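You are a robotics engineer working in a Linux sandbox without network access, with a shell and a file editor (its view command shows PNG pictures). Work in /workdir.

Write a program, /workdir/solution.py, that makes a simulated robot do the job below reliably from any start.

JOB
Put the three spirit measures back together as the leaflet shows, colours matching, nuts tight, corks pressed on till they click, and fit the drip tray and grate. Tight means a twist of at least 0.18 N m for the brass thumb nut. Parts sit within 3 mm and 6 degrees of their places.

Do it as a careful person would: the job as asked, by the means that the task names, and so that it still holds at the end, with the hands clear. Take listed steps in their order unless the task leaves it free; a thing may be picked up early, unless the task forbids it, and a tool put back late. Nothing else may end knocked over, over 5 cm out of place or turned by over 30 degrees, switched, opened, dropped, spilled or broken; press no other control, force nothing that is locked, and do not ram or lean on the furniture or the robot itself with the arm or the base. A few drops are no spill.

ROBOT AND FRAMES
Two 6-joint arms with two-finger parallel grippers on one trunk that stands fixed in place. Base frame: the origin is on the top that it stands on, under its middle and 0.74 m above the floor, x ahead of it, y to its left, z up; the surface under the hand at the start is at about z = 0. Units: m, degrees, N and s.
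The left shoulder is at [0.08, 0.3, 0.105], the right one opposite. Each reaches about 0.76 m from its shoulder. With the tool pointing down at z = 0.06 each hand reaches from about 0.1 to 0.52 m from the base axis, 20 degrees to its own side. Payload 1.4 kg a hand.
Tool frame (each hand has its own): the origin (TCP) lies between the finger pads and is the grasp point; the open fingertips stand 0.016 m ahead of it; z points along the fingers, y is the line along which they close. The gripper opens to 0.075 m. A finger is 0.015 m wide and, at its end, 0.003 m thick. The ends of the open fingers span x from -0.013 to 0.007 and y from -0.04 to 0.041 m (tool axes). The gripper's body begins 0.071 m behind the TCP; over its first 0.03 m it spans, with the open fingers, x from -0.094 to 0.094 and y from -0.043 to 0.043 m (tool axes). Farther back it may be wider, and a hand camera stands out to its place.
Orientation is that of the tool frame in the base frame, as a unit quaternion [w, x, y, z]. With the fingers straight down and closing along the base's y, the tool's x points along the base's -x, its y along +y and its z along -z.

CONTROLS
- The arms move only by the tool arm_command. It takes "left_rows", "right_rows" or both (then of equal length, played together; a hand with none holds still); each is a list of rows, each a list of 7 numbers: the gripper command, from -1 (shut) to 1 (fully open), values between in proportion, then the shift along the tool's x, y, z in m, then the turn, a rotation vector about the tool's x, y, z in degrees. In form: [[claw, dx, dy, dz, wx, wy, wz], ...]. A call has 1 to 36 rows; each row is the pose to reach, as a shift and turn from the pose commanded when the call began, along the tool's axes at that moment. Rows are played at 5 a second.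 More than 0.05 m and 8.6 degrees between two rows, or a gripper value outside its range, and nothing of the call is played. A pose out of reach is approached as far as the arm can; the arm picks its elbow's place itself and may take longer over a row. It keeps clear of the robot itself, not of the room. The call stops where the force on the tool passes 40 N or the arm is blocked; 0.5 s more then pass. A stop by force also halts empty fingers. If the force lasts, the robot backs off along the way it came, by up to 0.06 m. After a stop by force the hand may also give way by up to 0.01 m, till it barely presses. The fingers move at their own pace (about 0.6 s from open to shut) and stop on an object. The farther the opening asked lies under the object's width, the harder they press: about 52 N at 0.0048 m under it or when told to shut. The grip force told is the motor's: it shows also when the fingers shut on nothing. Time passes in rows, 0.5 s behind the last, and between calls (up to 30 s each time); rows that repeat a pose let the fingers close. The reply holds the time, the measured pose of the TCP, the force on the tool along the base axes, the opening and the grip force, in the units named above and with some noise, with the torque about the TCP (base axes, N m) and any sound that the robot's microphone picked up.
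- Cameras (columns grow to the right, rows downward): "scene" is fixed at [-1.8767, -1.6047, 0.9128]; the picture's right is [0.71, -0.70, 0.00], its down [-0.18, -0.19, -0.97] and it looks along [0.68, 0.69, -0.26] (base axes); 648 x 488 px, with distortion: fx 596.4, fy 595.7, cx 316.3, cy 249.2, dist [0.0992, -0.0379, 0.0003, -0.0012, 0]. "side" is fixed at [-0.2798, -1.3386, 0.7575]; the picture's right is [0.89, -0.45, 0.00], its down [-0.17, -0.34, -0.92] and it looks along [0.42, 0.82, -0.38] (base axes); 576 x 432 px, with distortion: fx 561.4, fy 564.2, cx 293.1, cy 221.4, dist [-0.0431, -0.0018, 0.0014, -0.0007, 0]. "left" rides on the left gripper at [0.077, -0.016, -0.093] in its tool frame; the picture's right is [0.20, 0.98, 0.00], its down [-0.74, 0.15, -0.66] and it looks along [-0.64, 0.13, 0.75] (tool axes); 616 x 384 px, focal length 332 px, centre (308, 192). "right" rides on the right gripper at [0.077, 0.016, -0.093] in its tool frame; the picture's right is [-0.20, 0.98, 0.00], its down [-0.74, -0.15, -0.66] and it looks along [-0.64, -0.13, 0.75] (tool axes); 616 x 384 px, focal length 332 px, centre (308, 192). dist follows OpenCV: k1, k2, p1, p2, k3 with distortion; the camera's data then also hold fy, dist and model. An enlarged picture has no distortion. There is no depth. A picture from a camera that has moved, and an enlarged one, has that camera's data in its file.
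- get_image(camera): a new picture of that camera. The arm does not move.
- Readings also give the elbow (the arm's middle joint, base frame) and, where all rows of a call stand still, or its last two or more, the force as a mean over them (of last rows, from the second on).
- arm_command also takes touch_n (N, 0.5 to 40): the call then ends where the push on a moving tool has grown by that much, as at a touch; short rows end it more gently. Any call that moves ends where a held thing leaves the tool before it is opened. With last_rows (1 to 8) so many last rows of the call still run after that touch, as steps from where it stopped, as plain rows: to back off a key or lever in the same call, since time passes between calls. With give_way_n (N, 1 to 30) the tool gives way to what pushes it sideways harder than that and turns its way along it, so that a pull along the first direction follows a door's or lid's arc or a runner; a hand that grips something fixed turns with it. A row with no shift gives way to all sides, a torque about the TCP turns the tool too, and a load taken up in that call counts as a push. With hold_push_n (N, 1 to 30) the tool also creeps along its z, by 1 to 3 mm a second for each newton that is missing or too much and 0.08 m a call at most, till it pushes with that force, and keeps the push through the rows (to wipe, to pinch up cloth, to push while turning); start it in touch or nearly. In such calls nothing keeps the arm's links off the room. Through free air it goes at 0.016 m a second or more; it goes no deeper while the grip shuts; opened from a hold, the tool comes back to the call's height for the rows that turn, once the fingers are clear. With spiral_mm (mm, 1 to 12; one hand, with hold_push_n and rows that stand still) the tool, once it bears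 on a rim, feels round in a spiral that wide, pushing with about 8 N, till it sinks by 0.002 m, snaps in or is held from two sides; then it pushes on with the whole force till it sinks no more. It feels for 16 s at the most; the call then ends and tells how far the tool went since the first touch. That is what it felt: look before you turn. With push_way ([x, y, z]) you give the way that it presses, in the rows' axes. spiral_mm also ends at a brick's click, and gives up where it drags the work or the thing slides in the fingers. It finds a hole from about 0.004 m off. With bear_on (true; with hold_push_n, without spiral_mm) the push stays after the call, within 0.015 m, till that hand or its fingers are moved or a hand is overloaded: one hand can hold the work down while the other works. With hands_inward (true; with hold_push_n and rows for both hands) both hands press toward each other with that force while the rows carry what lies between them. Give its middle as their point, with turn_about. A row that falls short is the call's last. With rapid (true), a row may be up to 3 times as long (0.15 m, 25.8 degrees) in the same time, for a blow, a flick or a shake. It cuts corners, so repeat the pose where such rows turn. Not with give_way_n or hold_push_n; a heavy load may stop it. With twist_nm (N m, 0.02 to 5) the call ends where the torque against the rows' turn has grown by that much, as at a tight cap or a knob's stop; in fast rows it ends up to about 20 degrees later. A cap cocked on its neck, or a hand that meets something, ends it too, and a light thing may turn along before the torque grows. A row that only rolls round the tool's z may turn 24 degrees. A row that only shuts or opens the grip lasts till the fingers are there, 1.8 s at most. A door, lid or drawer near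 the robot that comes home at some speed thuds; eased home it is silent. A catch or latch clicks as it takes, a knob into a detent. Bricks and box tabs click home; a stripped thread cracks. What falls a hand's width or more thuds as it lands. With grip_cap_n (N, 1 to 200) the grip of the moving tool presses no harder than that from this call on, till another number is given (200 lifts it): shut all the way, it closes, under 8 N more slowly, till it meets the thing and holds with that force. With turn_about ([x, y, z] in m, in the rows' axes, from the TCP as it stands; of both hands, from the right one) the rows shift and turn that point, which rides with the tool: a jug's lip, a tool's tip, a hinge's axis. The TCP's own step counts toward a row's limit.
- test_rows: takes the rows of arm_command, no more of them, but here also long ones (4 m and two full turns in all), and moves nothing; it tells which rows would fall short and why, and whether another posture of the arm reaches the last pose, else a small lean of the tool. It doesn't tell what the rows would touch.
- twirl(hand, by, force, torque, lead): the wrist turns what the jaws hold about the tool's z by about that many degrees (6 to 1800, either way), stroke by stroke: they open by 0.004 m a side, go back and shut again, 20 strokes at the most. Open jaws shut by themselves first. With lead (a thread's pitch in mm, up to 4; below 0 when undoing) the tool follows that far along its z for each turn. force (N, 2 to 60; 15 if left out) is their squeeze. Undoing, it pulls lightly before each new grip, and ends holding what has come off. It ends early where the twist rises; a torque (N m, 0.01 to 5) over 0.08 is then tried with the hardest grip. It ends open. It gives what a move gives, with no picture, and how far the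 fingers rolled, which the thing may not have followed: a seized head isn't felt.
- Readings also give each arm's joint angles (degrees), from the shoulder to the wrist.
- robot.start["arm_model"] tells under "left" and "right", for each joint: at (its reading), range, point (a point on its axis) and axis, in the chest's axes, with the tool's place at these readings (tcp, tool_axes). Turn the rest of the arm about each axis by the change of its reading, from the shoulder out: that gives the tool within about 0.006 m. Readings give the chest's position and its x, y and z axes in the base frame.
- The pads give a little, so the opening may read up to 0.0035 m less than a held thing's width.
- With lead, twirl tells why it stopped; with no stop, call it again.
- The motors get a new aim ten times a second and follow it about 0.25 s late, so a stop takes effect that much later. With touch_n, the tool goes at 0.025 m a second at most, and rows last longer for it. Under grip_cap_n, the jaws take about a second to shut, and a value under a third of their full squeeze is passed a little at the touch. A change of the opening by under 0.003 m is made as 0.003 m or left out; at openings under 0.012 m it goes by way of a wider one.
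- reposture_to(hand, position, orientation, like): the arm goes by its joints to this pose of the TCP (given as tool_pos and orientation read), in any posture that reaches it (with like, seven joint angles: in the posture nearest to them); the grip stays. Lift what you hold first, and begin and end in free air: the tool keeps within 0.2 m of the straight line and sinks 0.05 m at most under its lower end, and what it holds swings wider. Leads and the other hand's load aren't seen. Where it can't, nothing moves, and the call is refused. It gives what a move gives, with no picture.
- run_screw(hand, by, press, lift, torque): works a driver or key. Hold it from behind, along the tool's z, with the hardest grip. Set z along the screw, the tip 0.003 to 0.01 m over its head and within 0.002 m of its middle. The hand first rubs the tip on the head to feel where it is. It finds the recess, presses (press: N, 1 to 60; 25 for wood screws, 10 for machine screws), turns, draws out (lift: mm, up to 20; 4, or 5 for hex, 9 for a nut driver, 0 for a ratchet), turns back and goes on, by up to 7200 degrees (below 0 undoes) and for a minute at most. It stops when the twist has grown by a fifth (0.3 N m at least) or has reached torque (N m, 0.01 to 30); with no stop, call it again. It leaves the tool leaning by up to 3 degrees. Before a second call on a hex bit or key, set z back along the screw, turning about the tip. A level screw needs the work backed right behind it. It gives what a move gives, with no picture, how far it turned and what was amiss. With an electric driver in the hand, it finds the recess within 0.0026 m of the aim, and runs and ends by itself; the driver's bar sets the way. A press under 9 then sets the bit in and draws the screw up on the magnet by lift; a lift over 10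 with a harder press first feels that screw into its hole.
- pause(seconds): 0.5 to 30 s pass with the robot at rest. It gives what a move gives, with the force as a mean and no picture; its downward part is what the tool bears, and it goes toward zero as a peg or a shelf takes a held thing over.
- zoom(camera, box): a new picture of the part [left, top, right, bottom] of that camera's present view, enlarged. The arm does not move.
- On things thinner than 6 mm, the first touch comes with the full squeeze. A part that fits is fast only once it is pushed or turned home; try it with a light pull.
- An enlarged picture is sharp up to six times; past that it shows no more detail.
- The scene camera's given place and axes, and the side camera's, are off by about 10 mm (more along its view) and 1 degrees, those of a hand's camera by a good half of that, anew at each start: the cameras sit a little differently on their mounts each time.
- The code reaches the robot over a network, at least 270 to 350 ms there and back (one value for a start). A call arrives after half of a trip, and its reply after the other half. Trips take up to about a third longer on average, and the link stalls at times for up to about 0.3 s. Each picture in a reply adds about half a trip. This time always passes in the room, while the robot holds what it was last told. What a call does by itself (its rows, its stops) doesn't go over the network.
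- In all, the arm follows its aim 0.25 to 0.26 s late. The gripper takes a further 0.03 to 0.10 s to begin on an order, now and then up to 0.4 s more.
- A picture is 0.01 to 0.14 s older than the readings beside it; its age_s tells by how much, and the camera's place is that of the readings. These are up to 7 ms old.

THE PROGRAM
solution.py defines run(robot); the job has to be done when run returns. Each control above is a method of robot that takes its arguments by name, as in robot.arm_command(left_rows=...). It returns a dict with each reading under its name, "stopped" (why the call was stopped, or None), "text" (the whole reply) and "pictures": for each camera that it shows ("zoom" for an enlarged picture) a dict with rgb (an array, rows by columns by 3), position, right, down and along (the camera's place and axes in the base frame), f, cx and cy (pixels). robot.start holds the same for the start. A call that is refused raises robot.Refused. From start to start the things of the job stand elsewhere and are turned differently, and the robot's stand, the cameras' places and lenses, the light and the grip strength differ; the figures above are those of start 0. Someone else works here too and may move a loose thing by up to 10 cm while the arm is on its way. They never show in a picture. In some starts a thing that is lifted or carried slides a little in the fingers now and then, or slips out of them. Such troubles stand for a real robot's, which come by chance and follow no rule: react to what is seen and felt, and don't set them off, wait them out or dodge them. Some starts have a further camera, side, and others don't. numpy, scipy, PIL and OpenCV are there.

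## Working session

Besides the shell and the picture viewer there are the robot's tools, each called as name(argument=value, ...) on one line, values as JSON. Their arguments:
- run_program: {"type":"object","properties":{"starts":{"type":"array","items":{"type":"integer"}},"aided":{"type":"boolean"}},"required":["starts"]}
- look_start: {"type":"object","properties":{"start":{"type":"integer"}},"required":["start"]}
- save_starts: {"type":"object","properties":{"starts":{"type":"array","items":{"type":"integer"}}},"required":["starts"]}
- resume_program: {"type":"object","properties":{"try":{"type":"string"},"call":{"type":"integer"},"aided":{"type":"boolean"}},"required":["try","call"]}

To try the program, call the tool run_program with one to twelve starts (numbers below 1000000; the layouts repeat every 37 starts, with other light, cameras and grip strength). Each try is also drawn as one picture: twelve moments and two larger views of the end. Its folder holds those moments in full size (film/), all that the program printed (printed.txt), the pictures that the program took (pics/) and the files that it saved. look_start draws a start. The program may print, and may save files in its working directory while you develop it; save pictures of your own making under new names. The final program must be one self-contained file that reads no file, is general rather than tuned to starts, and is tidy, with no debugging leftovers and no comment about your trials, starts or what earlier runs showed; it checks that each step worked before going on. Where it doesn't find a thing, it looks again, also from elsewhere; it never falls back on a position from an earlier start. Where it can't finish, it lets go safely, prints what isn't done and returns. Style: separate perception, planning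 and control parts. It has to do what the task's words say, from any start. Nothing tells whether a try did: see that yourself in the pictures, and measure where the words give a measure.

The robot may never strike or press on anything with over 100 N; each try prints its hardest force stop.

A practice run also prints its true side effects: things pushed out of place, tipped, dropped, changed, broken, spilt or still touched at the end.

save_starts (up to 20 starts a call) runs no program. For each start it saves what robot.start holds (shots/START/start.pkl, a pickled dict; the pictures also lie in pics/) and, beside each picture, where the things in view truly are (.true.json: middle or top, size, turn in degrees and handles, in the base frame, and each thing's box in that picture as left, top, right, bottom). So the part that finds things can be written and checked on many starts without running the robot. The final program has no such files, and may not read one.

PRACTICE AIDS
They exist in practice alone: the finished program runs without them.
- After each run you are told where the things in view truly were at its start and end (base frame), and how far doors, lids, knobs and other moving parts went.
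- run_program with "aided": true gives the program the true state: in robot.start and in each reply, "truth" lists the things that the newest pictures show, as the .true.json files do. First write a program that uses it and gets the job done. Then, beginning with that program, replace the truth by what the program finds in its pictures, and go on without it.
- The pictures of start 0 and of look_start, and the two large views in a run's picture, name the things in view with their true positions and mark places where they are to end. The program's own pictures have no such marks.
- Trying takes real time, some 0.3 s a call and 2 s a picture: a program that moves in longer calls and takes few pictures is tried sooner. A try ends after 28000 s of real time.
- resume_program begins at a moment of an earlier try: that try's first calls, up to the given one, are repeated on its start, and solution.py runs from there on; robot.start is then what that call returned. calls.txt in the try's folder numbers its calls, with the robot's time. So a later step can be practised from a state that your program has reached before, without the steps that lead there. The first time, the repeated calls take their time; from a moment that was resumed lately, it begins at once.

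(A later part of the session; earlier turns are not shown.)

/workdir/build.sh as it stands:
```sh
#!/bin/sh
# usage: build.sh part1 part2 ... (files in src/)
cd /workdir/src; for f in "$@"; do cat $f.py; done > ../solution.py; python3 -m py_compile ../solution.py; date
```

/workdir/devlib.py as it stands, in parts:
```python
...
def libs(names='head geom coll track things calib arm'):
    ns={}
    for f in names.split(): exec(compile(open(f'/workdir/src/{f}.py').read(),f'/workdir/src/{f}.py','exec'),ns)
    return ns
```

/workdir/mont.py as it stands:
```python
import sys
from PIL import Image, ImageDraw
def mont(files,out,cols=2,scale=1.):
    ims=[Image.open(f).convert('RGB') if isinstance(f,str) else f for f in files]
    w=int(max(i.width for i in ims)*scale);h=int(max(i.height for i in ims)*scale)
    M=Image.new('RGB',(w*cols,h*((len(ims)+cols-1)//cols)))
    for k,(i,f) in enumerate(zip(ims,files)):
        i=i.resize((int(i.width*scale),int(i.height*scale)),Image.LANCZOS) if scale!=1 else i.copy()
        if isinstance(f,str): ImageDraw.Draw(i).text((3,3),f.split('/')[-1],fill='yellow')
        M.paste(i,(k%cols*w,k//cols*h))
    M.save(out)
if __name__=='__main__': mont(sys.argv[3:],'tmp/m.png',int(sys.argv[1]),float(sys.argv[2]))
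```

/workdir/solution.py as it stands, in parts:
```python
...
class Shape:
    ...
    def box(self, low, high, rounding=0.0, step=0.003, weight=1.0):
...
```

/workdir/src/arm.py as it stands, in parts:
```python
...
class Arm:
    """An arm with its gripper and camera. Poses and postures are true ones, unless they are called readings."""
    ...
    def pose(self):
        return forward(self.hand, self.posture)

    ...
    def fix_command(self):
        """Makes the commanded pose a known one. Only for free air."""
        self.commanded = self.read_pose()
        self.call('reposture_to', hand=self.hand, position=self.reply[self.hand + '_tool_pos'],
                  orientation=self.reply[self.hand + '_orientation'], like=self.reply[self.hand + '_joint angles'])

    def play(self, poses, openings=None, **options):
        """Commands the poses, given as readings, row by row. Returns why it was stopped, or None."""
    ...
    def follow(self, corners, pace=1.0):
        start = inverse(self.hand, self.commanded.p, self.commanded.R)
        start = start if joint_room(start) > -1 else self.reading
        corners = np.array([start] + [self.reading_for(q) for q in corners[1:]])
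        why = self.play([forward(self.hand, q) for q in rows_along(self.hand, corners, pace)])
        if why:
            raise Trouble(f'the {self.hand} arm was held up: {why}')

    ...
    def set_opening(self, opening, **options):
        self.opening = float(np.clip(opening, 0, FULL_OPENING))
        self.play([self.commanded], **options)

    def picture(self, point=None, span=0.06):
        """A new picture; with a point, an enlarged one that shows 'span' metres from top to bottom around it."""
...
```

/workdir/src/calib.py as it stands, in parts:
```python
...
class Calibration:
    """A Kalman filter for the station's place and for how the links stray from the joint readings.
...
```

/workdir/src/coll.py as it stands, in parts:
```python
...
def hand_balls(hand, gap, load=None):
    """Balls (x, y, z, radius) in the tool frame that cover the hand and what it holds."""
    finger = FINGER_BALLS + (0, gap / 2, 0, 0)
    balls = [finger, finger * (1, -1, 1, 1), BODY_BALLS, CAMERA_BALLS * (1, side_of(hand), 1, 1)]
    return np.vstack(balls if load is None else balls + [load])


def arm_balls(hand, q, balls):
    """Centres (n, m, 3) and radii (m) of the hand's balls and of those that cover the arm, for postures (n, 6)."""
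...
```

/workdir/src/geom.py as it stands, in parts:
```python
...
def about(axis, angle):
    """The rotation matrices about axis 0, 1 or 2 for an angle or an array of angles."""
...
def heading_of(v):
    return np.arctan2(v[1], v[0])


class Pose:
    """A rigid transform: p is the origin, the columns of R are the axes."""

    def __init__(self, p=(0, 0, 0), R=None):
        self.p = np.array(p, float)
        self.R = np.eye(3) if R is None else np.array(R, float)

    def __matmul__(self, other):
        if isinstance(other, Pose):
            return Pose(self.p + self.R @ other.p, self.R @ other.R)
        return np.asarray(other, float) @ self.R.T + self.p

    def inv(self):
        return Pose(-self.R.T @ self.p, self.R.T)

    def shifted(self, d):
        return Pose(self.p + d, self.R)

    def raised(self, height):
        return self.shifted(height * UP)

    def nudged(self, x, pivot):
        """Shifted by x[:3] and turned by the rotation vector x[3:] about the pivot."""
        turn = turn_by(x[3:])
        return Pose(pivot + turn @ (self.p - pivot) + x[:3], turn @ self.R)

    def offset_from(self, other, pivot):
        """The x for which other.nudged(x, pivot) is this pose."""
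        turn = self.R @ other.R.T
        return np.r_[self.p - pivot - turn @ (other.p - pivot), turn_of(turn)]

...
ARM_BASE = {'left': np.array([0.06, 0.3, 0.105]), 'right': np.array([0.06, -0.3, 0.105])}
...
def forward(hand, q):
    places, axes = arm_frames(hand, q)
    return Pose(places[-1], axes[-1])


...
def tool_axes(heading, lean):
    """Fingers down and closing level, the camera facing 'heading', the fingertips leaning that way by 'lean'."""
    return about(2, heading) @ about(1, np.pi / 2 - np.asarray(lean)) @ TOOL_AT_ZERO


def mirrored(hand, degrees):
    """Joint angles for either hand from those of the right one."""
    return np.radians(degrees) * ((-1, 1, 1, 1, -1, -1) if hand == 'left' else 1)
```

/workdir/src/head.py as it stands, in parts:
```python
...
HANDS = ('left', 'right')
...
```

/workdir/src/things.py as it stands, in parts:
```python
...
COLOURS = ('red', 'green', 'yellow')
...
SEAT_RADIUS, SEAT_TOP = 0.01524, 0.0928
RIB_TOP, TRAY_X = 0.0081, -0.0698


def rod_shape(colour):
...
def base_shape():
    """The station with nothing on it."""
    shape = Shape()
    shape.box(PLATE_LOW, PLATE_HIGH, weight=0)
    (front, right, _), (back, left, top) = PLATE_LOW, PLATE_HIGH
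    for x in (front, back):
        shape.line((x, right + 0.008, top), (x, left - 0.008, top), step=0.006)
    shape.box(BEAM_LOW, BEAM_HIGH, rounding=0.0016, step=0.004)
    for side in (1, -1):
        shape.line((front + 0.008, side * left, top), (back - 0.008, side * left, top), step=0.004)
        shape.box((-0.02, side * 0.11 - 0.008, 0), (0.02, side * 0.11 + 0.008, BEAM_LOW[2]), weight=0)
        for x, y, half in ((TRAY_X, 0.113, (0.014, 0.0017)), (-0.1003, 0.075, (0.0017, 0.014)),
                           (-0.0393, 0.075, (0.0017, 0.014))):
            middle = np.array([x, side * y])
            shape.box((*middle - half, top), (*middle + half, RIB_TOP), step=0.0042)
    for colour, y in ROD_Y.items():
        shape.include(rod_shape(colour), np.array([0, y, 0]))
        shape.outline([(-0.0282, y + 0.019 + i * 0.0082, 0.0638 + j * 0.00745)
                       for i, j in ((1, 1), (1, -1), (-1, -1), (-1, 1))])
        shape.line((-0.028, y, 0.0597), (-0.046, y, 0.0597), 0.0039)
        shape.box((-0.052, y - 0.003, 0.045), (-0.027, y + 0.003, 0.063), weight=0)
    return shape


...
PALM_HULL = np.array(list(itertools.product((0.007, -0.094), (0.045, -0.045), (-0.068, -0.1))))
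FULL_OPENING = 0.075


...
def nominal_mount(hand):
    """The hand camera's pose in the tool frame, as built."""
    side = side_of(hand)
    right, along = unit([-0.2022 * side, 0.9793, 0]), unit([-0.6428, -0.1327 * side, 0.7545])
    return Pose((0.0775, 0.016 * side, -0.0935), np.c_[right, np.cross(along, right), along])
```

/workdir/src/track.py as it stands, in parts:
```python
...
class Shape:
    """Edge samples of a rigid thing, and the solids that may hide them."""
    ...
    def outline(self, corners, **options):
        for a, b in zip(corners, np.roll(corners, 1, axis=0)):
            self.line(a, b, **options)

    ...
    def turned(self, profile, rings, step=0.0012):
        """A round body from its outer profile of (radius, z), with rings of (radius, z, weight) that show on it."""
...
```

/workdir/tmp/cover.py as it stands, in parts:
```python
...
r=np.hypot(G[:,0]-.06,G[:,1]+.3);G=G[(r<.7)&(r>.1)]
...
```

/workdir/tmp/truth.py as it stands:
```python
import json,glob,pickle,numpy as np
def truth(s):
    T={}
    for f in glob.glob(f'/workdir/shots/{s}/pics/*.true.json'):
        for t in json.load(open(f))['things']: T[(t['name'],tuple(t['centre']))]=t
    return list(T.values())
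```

View /workdir/start0/pics/000_side.png

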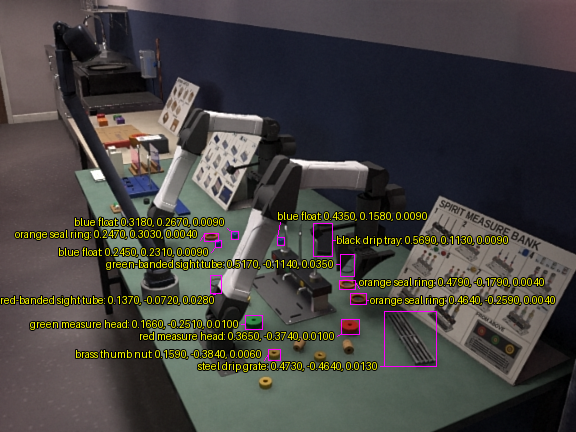

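```bash
cd /workdir && ls runs/007_start3 && cat runs/007_start3/calls.txt | cut -c1-150 | head -50 && python3 mont.py 4 0.8 $(ls runs/007_start3/pics/*_left.png runs/007_start3/pics/*_right.png | grep -v 000_) && cat src/dev0.py | head -80
```

```text
calls.txt
film
film.png
log.pkl
pics
printed.txt
solution.py
1 2.4 s arm_command
2 7.3 s arm_command
3 7.7 s get_image
4 8.2 s zoom
5 8.7 s get_image
6 9.4 s zoom
7 12.5 s arm_command
8 12.9 s get_image
9 13.4 s get_image
10 15.5 s arm_command
11 15.8 s get_image
12 16.4 s get_image
13 18.3 s arm_command
14 18.7 s get_image
15 19.2 s get_image
16 21.1 s arm_command
17 21.4 s get_image
18 22.0 s get_image
19 24.0 s arm_command
20 24.4 s get_image
21 24.9 s get_image
22 27.8 s arm_command
23 28.1 s zoom
24 28.6 s zoom
25 34.0 s arm_command
26 39.4 s arm_command
27 39.8 s get_image
28 40.3 s get_image
import pickle
np.set_printoptions(precision=4,suppress=True,linewidth=170)
def quat2R(q): return Rot.from_quat([q[1],q[2],q[3],q[0]]).as_matrix()
def R2quat(R): x,y,z,w=Rot.from_matrix(R).as_quat(); return [w,x,y,z]
LOG=[]
class Dev:
    def __init__(s,robot):
        s.r=robot; s.last=robot.start; s.cmd={}; s.grip={'left':1,'right':1}; s.n=0
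        for h in BASE: s.cmd[h]=s.pose(h)
    def call(s,name,**k):
        o=getattr(s.r,name)(**k); s.n+=1
        LOG.append((s.n,name,k,{a:b for a,b in o.items() if a!='pictures'},{a:{c:d for c,d in b.items() if c!='rgb'} for a,b in o.get('pictures',{}).items()},{h:s.cmd[h] for h in s.cmd}))
        pickle.dump(LOG,open('log.pkl','wb'))
        if 'left_tool_pos' in o: s.last=o
        return o
    def pose(s,h): return np.array(s.last[h+'_tool_pos']),quat2R(s.last[h+'_orientation'])
    def q(s,h): return read_q(h,s.last[h+'_joint angles'])
    def play(s,h,poses,**k):
        for i in range(0,len(poses),36):
            pc,Rc=s.cmd[h]
            rows=[[s.grip[h],*(Rc.T@(p-pc)),*np.degrees(Rot.from_matrix(Rc.T@R).as_rotvec())] for p,R in poses[i:i+36]]
            s.cmd[h]=poses[i:i+36][-1]
            o=s.call('arm_command',**{h+'_rows':[[float(x) for x in r] for r in rows]},**k)
            if o['stopped']: print('STOP',s.n,o['stopped']); break
        return o
    def line(s,h,p,R=None,step=.03,deg=6,hold=0,**k):
        p0,Ra=s.cmd[h]; p=np.array(p,float); R=Ra if R is None else R
        rv=Rot.from_matrix(Ra.T@R).as_rotvec()
        n=int(max(1,np.ceil(np.linalg.norm(p-p0)/step),np.ceil(np.degrees(np.linalg.norm(rv))/deg)))
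        return s.play(h,[(p0+(p-p0)*t,Ra@Rot.from_rotvec(rv*t).as_matrix()) for t in np.arange(1,n+1)/n]+[(p,R)]*hold,**k)
    def joint(s,h,p,R=None):
        a0=ik(h,*s.cmd[h]); a1=ik(h,np.array(p,float),R) if R is not None else np.array(p)
        assert margin(a1)>0,(p,a1)
        n=2
        while True:
            ps=[fk(h,a0+(a1-a0)*t)[:2] for t in np.arange(0,n+1)/n]
            if all(np.linalg.norm(a[0]-b[0])<.04 and Rot.from_matrix(a[1].T@b[1]).magnitude()<np.radians(7.5) for a,b in zip(ps,ps[1:])): break
            n+=1
        return s.play(h,ps[1:])
    def err(s,h):
        p,R=s.pose(h); pc,Rc=s.cmd[h]
        return (p-pc)*1000,np.degrees(Rot.from_matrix(R@Rc.T).as_rotvec())
CAMP={'left':np.array([.077,-.016,-.093]),'right':np.array([.077,.016,-.093])}
def proj(c,P):
    v=np.array(P)-c['position']; z=v@c['along']
    return np.array([c['cx']+c['f']*(v@c['right'])/z,c['cy']+c['f']*(v@c['down'])/z]).T
def zoom_at(d,h,c,P,k):
    u,v=proj(c,P); w,hh=616/k,384/k
    u=np.clip(u,w/2,616-w/2); v=np.clip(v,hh/2,384-hh/2)
    return d.call('zoom',camera=h,box=[int(u-w/2),int(v-hh/2),int(u+w/2),int(v+hh/2)])
def go(d,h,p,yaw,tilt):
    a=ik(h,np.array(p),toolR(yaw,tilt))
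    while margin(a)<1 and tilt<80: tilt+=2; a=ik(h,np.array(p),toolR(yaw,tilt))
    return d.joint(h,p,toolR(yaw,tilt))
def jpath(h,a0,a1,n): return [fk(h,a0+(a1-a0)*t)[:2] for t in np.arange(0,n+1)/n]
def okpath(ps): return all(np.linalg.norm(a[0]-b[0])<.045 and Rot.from_matrix(a[1].T@b[1]).magnitude()<np.radians(8) for a,b in zip(ps,ps[1:]))
def play2(d,P):
    k={}
    for h,poses in P.items():
        pc,Rc=d.cmd[h]
        k[h+'_rows']=[[float(x) for x in [d.grip[h],*(Rc.T@(p-pc)),*np.degrees(Rot.from_matrix(Rc.T@R).as_rotvec())]] for p,R in poses]
        d.cmd[h]=poses[-1]
    o=d.call('arm_command',**k)
    if o['stopped']: print('STOP',d.n,o['stopped'])
def joint2(d,A):
    n=2
    while not all(okpath(jpath(h,ik(h,*d.cmd[h]),a,n)) for h,a in A.items()): n+=1
    P={h:jpath(h,ik(h,*d.cmd[h]),a,n)[1:] for h,a in A.items()}
    for i in range(0,n,36): play2(d,{h:P[h][i:i+36] for h in P})
def mir(h,a): return np.radians(a)*([1]*6 if h=='right' else [-1,1,1,1,-1,-1])
def rise(d):
    P={}
    for h in BASE:
        p=d.pose(h)[0]
        P[h]=[(np.array([p[0]+.0006*t,p[1],max(z,p[2])]),toolR(0,t)) for z,t in((.135,1),(.16,6),(.185,11),(.21,16),(.235,22),(.26,28),(.285,34),(.31,40))]
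    play2(d,P)
```

View /workdir/tmp/m.png

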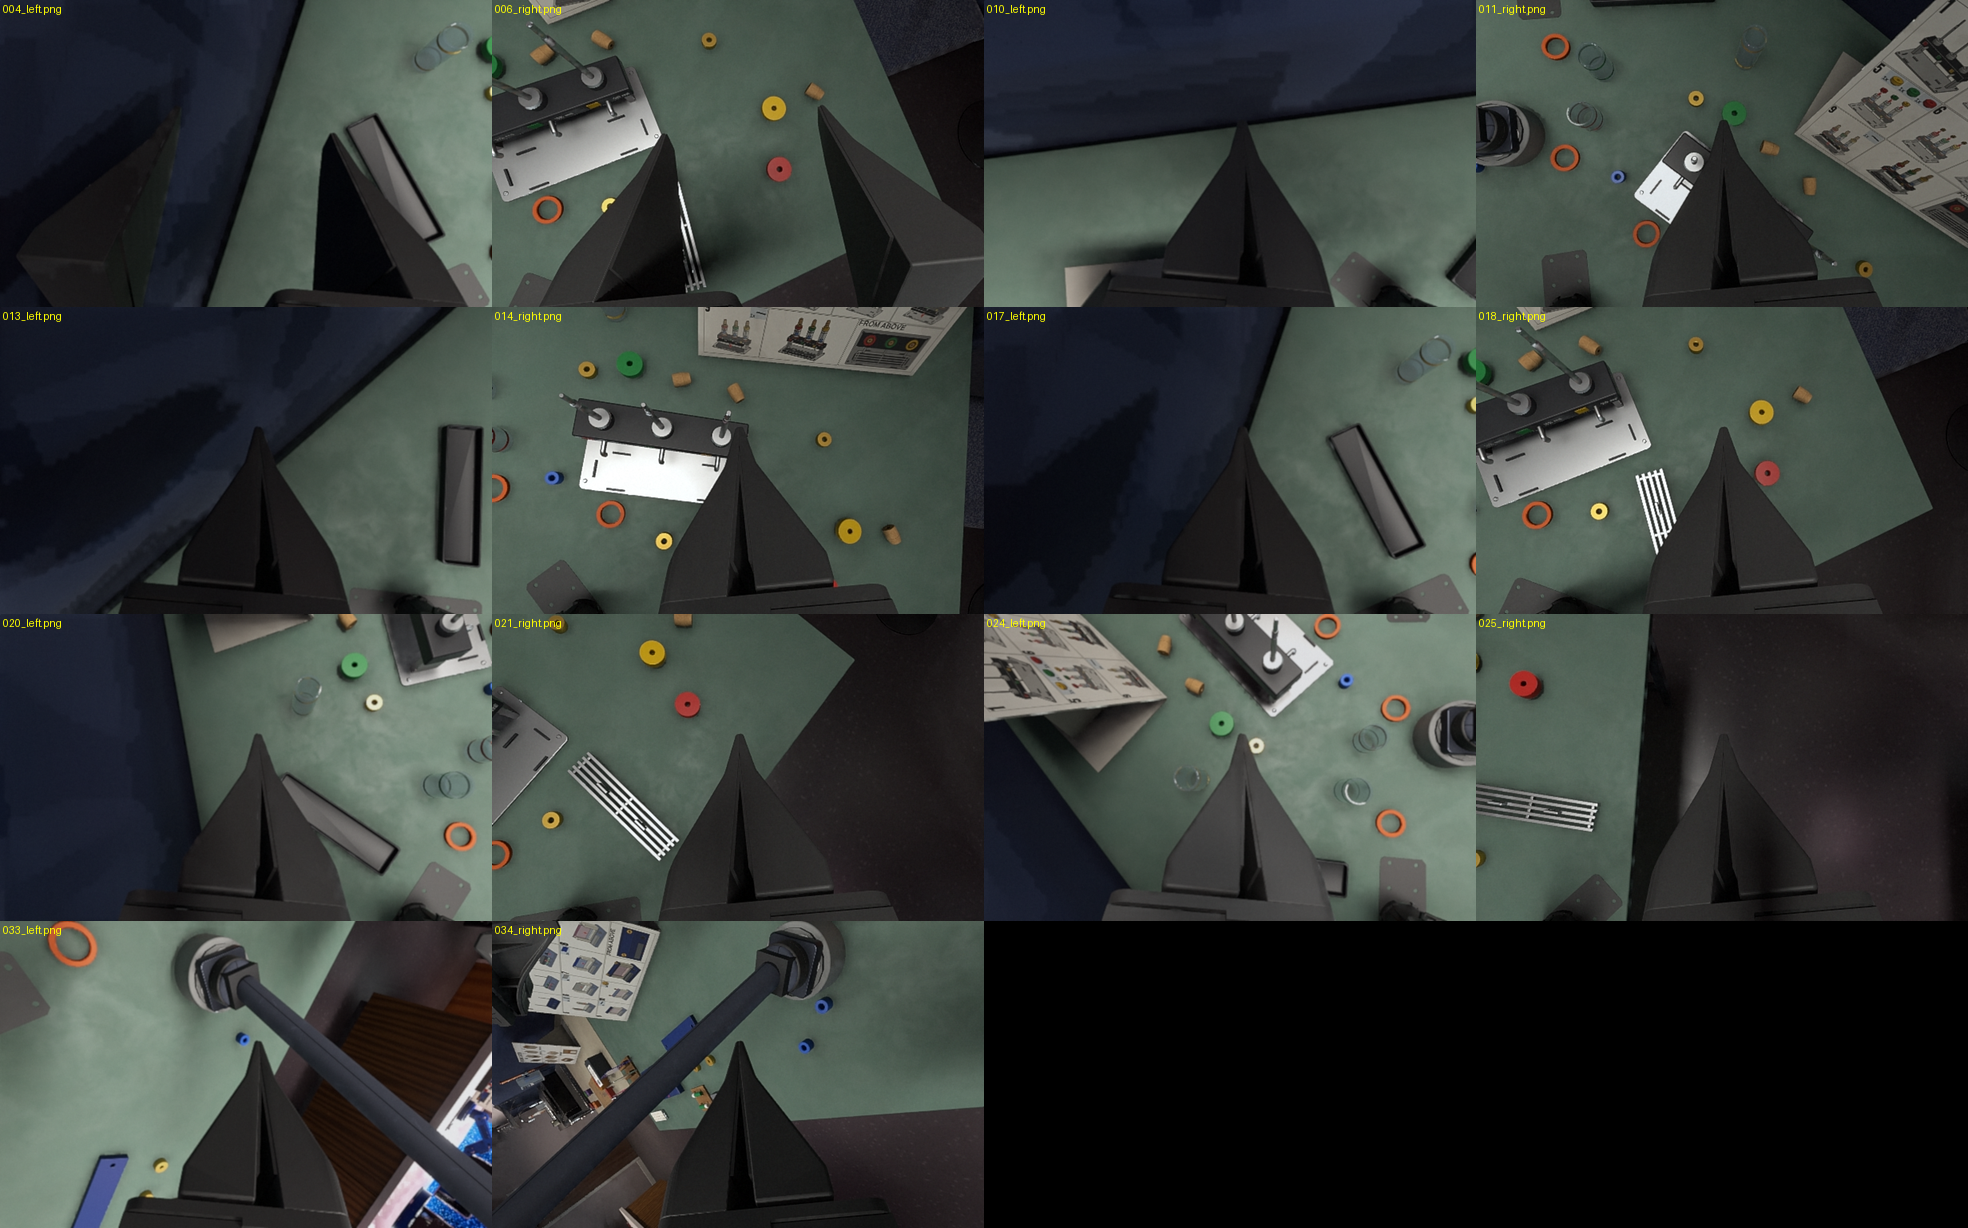

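```bash
cd /workdir && python3 - <<'E'
import re
s=open('src/geom.py').read()
old=s[s.index('class Pose:'):s.index('    def shifted(self, d):')]
new='''class Pose:
    """A rigid transform, or an array of them: p is the origin, the columns of R are the axes."""

    def __init__(self, p=(0, 0, 0), R=None):
        self.p = np.array(p, float)
        self.R = np.eye(3) if R is None else np.array(R, float)

    @staticmethod
    def stack(poses):
        return Pose([pose.p for pose in poses], [pose.R for pose in poses])

    def __getitem__(self, index):
        return Pose(self.p[index], self.R[index])

    def __matmul__(self, other):
        if isinstance(other, Pose):
            return Pose(self.p + (self.R @ other.p[..., None])[..., 0], self.R @ other.R)
        return np.asarray(other, float) @ self.R.T + self.p

    def inv(self):
        return Pose(-self.R.T @ self.p, self.R.T)

'''
s=s.replace(old,new)
open('src/geom.py','w').write(s)
E
cat > tmp/a.py <<'E'
import sys;sys.path.insert(0,'/workdir');sys.path.insert(0,'/workdir/tmp')
from devlib import *
globals().update(libs())
from truth import truth
for q in ([15,-5,-14,84,40,105],[-45,-5,-14,84,40,105],[15,-14,-5,84,43,110],[15,-25,-5,84,40,105],[15,-25,0,84,40,105],[15,-20,-12,84,45,105],[125,-40,12,84,-20,-80],[-40,-20,-5,84,0,0],[0,-45,10,84,0,0]):
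    Q=mirrored('right',q);c,r=arm_balls('right',Q[None],hand_balls('right',0));cam=forward('right',Q)@nominal_mount('right')
    print(q,'radius %.3f low %.3f'%((np.linalg.norm((c[0]-ARM_BASE['right'])[:,:2],axis=1)+r).max(),(c[0,:47,2]-r[:47]).min()),'cam',cam.p,cam.R[:,2])
for s in range(20):
    st=pickle.load(open(f'shots/{s}/start.pkl','rb'));p=st['pictures']['scene']
    print(s,np.array(p['position']).round(2),np.degrees(heading_of(p['along'])).round(0),sorted(st['pictures']))
E
python3 tmp/a.py; cat tmp/cover.py
```

```text
[15, -5, -14, 84, 40, 105] radius 0.336 low 0.328 cam [ 0.2917 -0.0997  0.4727] [ 0.1228  0.0698 -0.99  ]
[-45, -5, -14, 84, 40, 105] radius 0.336 low 0.328 cam [ 0.3494 -0.4005  0.4727] [ 0.1218 -0.0714 -0.99  ]
[15, -14, -5, 84, 43, 110] radius 0.302 low 0.323 cam [ 0.2603 -0.1126  0.4734] [ 0.0517  0.1236 -0.991 ]
[15, -25, -5, 84, 40, 105] radius 0.258 low 0.355 cam [ 0.182  -0.1291  0.5002] [ 0.3028  0.118  -0.9457]
[15, -25, 0, 84, 40, 105] radius 0.260 low 0.332 cam [ 0.1942 -0.1258  0.4775] [ 0.222   0.0964 -0.9703]
[15, -20, -12, 84, 45, 105] radius 0.273 low 0.376 cam [ 0.1907 -0.1288  0.5269] [ 0.309   0.2057 -0.9286]
[125, -40, 12, 84, -20, -80] radius 0.193 low 0.278 cam [ 0.133  -0.1693  0.3697] [-0.6677  0.4041 -0.6252]
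[-40, -20, -5, 84, 0, 0] radius 0.260 low 0.270 cam [ 0.1452 -0.3506  0.3226] [ 0.6344 -0.7056 -0.3157]
[0, -45, 10, 84, 0, 0] radius 0.207 low 0.260 cam [ 0.0642 -0.284   0.2908] [ 0.9801 -0.1327 -0.1477]
0 [-1.88 -1.6   0.91] 45.0 ['left', 'right', 'scene', 'side']
1 [-0.67 -2.13  1.12] 68.0 ['left', 'right', 'scene', 'side']
2 [-0.73 -0.79  0.9 ] 42.0 ['left', 'right', 'scene', 'side']
3 [-4.25  1.09  1.32] 12.0 ['left', 'right', 'scene', 'side']
4 [-0.51 -0.63  0.65] 48.0 ['left', 'right', 'scene', 'side']
5 [-1.56 -0.42  0.85] 35.0 ['left', 'right', 'scene', 'side']
6 [-0.86 -1.38  1.31] 56.0 ['left', 'right', 'scene', 'side']
7 [-0.55 -0.64  0.85] 48.0 ['left', 'right', 'scene', 'side']
8 [-0.47 -0.95  0.79] 51.0 ['left', 'right', 'scene', 'side']
9 [-1.44 -0.92  1.23] 45.0 ['left', 'right', 'scene', 'side']
10 [-0.32 -0.77  1.18] 53.0 ['left', 'right', 'scene', 'side']
11 [-0.8  -1.48  1.26] 60.0 ['left', 'right', 'scene', 'side']
12 [-0.67 -1.47  1.2 ] 60.0 ['left', 'right', 'scene', 'side']
13 [-0.44 -1.95  0.8 ] 71.0 ['left', 'right', 'scene', 'side']
14 [-0.45 -0.63  1.22] 50.0 ['left', 'right', 'scene', 'side']
15 [-1.02 -0.93  1.07] 46.0 ['left', 'right', 'scene', 'side']
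16 [-2.39 -1.59  1.34] 45.0 ['left', 'right', 'scene', 'side']
17 [-1.23 -1.23  0.93] 49.0 ['left', 'right', 'scene', 'side']
18 [-0.41 -0.91  0.85] 51.0 ['left', 'right', 'scene', 'side']
19 [-0.6  -1.08  1.  ] 55.0 ['left', 'right', 'scene', 'side']
import sys;sys.path.insert(0,'src')
from kin import *
np.set_printoptions(precision=2,suppress=True,linewidth=170)
cp=np.array([.077,.016,-.093]);CR=np.array([[-.2,.98,0],[-.74,-.15,-.66],[-.64,-.13,.75]]).T
X,Y=np.meshgrid(np.arange(-.2,.76,.03),np.arange(-.72,.2,.03));G=np.c_[X.ravel(),Y.ravel(),0*X.ravel()]
r=np.hypot(G[:,0]-.06,G[:,1]+.3);G=G[(r<.7)&(r>.1)]
def cover(a):
    p,R,J=fk('right',a);c=p+R@cp;v=(G-c)@(R@CR);u=308+332*v[:,0]/v[:,2];w=192+332*v[:,1]/v[:,2]
    ok=(v[:,2]>0)&(u>15)&(u<600)&(w>15)&(w<370)&~(np.abs(u-335)<(w-140)*.75)&(np.linalg.norm(G-c,axis=1)<.65)
    return ok,p,c,J
for name,b in dict(A=[-14,-5,84,43,110],B=[-14,-5,84,-43,-110],C=[10,-22,84,35,100],D=[10,-22,84,-35,-100],E=[-25,5,84,30,100],F=[-25,5,84,-30,-100]).items():
    ok,p,c,J=cover(np.radians([0]+b));print(name,p,c,ok.sum(),len(G))
def show(S):
    n=sum(cover(np.radians(a))[0].astype(int) for a in S)
    for x in np.unique(G[:,0])[::-1][::2]:
        print(f'{x:5.2f}',''.join((str(n[(abs(G[:,0]-x)<1e-6)&(abs(G[:,1]-y)<1e-6)][0]) if ((abs(G[:,0]-x)<1e-6)&(abs(G[:,1]-y)<1e-6)).any() else ' ') for y in np.unique(G[:,1])[::-1]))
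    for a in S: print(a,cover(np.radians(a))[1:3])
show([[a,-5,-14,84,40,105] for a in(10,-20,-50,-85,-120)]+[[a,-25,5,84,30,100] for a in(35,)])
show([[a,-5,-14,84,40,105] for a in(15,-15,-45,-75,-110)]+[[a,-40,15,84,-20,-80] for a in(130,)])
```

```bash
cd /workdir && python3 - <<'E'
s=open('src/things.py').read()
add='''

class Kind:
    """A sort of part. Its frame stands in the middle of its foot, z up as it sits when fitted.

    grasps are tool poses in that frame, symmetries the poses in which the part looks the same, and rests the
    ways it can lie on the table. It is held by a place 'width' wide, with 'squeeze' newtons."""

    def __init__(self, name, shape, half_size, height, width, squeeze, grasps, symmetries, rests):
        self.name, self.shape, self.half_size, self.height = name, shape, np.array(half_size), height
        self.width, self.squeeze, self.rests = width, squeeze, rests
        self.grasps, self.symmetries = Pose.stack(grasps), Pose.stack(symmetries)
        self.round = half_size[0] == half_size[1]
        self.middle = np.array([0, 0, height / 2])
        around = np.radians(np.arange(0, 360, 30 if self.round else 90) + 45)
        rim = np.c_[np.cos(around), np.sin(around)] * half_size * (1.04 if self.round else 2 ** 0.5)
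        self.hull = np.array([(x, y, z) for x, y in rim for z in (0, height)])
        cells = [max(1, round(size / 0.016)) for size in (2 * half_size[0], 2 * half_size[1], height)]
        grid = itertools.product(*[(np.arange(n) + 0.5) / n - 0.5 for n in cells])
        self.cells = np.array([c for c in grid if not self.round or np.hypot(*c[:2]) < 0.4]) * (*2 * self.half_size, height)
        self.cells += self.middle


def grasp_at(point, heading, lean, floor, depth=0.009):
    """The tool with the given point between its pads, raised where its tips would reach below 'floor'."""
    tool = Pose(point, tool_axes(heading, lean)) @ Pose((0.003, 0, -depth))
    return tool.raised(max(0.0, floor - (tool @ FINGER_TIP)[:, 2].min()))


def round_kind(name, profile, rings, squeeze, hold, floor, depth=0.009, reversible=True):
    radius, height = np.max(profile, axis=0)
    grasps = [grasp_at((0, 0, hold), 0, lean, floor, depth) for lean in LEANS]
    turned_over = Pose((0, 0, height), about(1, np.pi))
    spins = [Pose(R=about(2, spin)) for spin in np.radians(np.arange(0, 360, 10))]
    rests = [Pose(), Pose((-height / 2, 0, radius), about(1, np.pi / 2))] + [turned_over] * (not reversible)
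    return Kind(name, Shape().turned(profile, rings), (radius, radius), height, 2 * radius, squeeze, grasps,
                spins + [turned_over @ spin for spin in spins] * reversible, rests)


def drum_kind(name, radius, height, chamfer, hole, squeeze, floor):
    low, high = chamfer, height - chamfer
    rings = [(radius, low, 1), (radius, high, 1), (radius - chamfer, height, 0.4), (radius - chamfer, 0, 0.4),
             (hole, height, 1), (hole, 0, 1)]
    profile = [(radius - chamfer, 0), (radius, low), (radius, high), (radius - chamfer, height)]
    return round_kind(name, profile, rings, squeeze, height / 2, floor)


def tube_kind(colour, height):
    radius = 0.01975
    bands = [(radius, z, 1) for edge in (0.0108, 0.0154) for z in (edge, height - edge)]
    return round_kind(colour + ' tube', [(radius, 0), (radius, height)], bands + [(radius, 0, 0.3), (radius, height, 0.3)],
                      20, height - 0.02, 0.01, depth=0.005)


def head_kind(colour):
    profile = [(0.015, 0), (0.015, 0.002), (0.0152, 0.004), (0.0152, 0.0064), (0.0215, 0.0064), (0.0215, 0.0194), (0.0209, 0.02)]
    rings = [(0.0215, 0.007, 1), (0.0215, 0.0194, 1), (0.0209, 0.02, 0.4), (0.0056, 0.02, 1), (0.0145, 0, 0.3)]
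    return round_kind(colour + ' head', profile, rings, 30, 0.0135, 0.005, reversible=False)


def cork_kind():
    profile = [(0.0105, 0), (0.0114, 0.001), (0.0114, 0.0181), (0.0087, 0.03)]
    rings = [(0.0114, 0.001, 1), (0.0114, 0.0181, 0.5), (0.0087, 0.03, 1), (0.0042, 0, 1), (0.0028, 0.03, 1)]
    return round_kind('cork', profile, rings, 200, 0.011, 0.002, reversible=False)


def long_kind(name, shape, half_size, height, holds, floor):
    grasps = [grasp_at(hold, side * np.pi / 2, lean, floor) for hold in holds for side in (1, -1)
              for lean in LEANS[np.abs(LEANS) < 0.7]]
    return Kind(name, shape, half_size, height, 0.003, 200, grasps, [Pose(), Pose(R=about(2, np.pi))], [Pose()])


def tray_kind():
    shape = Shape()
    shape.box((-0.0272, -0.11, 0), (0.0272, 0.11, 0.0173), rounding=0.0013, step=0.004)
    shape.outline([(0.025 * i, 0.1072 * j, 0.0173) for i, j in CORNERS], step=0.004, weight=0.3)
    return long_kind('tray', shape, (0.0272, 0.11), 0.0173, [(-0.026, 0, 0.013)], 0.0065)


def grate_kind():
    shape = Shape()
    for x in np.arange(-2, 3) * 0.01018:
        shape.box((x - 0.00255, -0.1055, 0.01), (x + 0.00255, 0.1055, 0.0128), weight=0)
        shape.outline([(x + 0.00255 * i, 0.1055 * j, 0.0128) for i, j in CORNERS], step=0.005)
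    for y in (0.042, -0.042):
        shape.box((-0.0015, y - 0.0118, 0.0128), (0.0015, y + 0.0118, 0.026), step=0.002)
    return long_kind('grate', shape, (0.023, 0.1055), 0.026, [(0, 0.04, 0.021)], 0.0145)


LEANS = np.radians(np.arange(-175, 181, 5))
RING = drum_kind('ring', 0.022, 0.008, 0.0007, 0.0157, 8, 0.001)
FLOAT = drum_kind('float', 0.0105, 0.0171, 0.0006, 0.00585, 25, 0.003)
NUT = drum_kind('nut', 0.0132, 0.012, 0.0006, 0.0052, 25, 0.0025)
TUBES = {colour: tube_kind(colour, height) for colour, height in zip(COLOURS, (0.055, 0.069, 0.089))}
HEADS = {colour: head_kind(colour) for colour in COLOURS}
CORK, TRAY, GRATE = cork_kind(), tray_kind(), grate_kind()
'''
s=s.replace("FULL_OPENING = 0.075\n","FINGER_TIP = np.array([[0.0033, 0, 0.016], [-0.0074, 0, 0.016]])\nFULL_OPENING = 0.075\n")
s=s.replace("RIB_TOP, TRAY_X = 0.0081, -0.0698\n","RIB_TOP, TRAY_X = 0.0081, -0.0698\nCORNERS = ((1, 1), (1, -1), (-1, -1), (-1, 1))\n")
s=s.replace("""0.0638 + j * 0.00745)
                       for i, j in ((1, 1), (1, -1), (-1, -1), (-1, 1))])""","""0.0638 + j * 0.00745) for i, j in CORNERS])""")
open('src/things.py','w').write(s+add)
E
cat > src/e4.py <<'E'
def rise(arm):
    p=arm.commanded.p
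    arm.play([Pose([p[0]-.0008*t,p[1],max(z,p[2])],tool_axes(0,np.radians(t))) for z,t in((.135,1),(.16,6),(.185,11),(.21,16),(.235,22),(.26,28),(.285,34),(.31,40))])
    arm.fix_command()
def run(robot):
    cal=Calibration(); arms={h:Arm(robot,h,cal) for h in HANDS}
    for h,a in arms.items():
        rise(a); a.follow([a.posture,mirrored(h,[-15,-25,-3,84,40,105])])
        robot.tag='mount'; a.picture(a.pose@[0,0,0.005],.065)
        a.set_opening(0); robot.tag='survey'
        for a0 in (35,10,-15,-45,-75,-110):
            a.follow([a.posture,mirrored(h,[a0,-25,-3,84,40,105])]); a.picture()
        a.follow([a.posture,mirrored(h,[-40,-35,5,84,0,0])])
E
./build.sh head geom coll track things calib arm e4 log && python3 fake.py 0
```

```text
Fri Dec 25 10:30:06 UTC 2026
50.0 14
```

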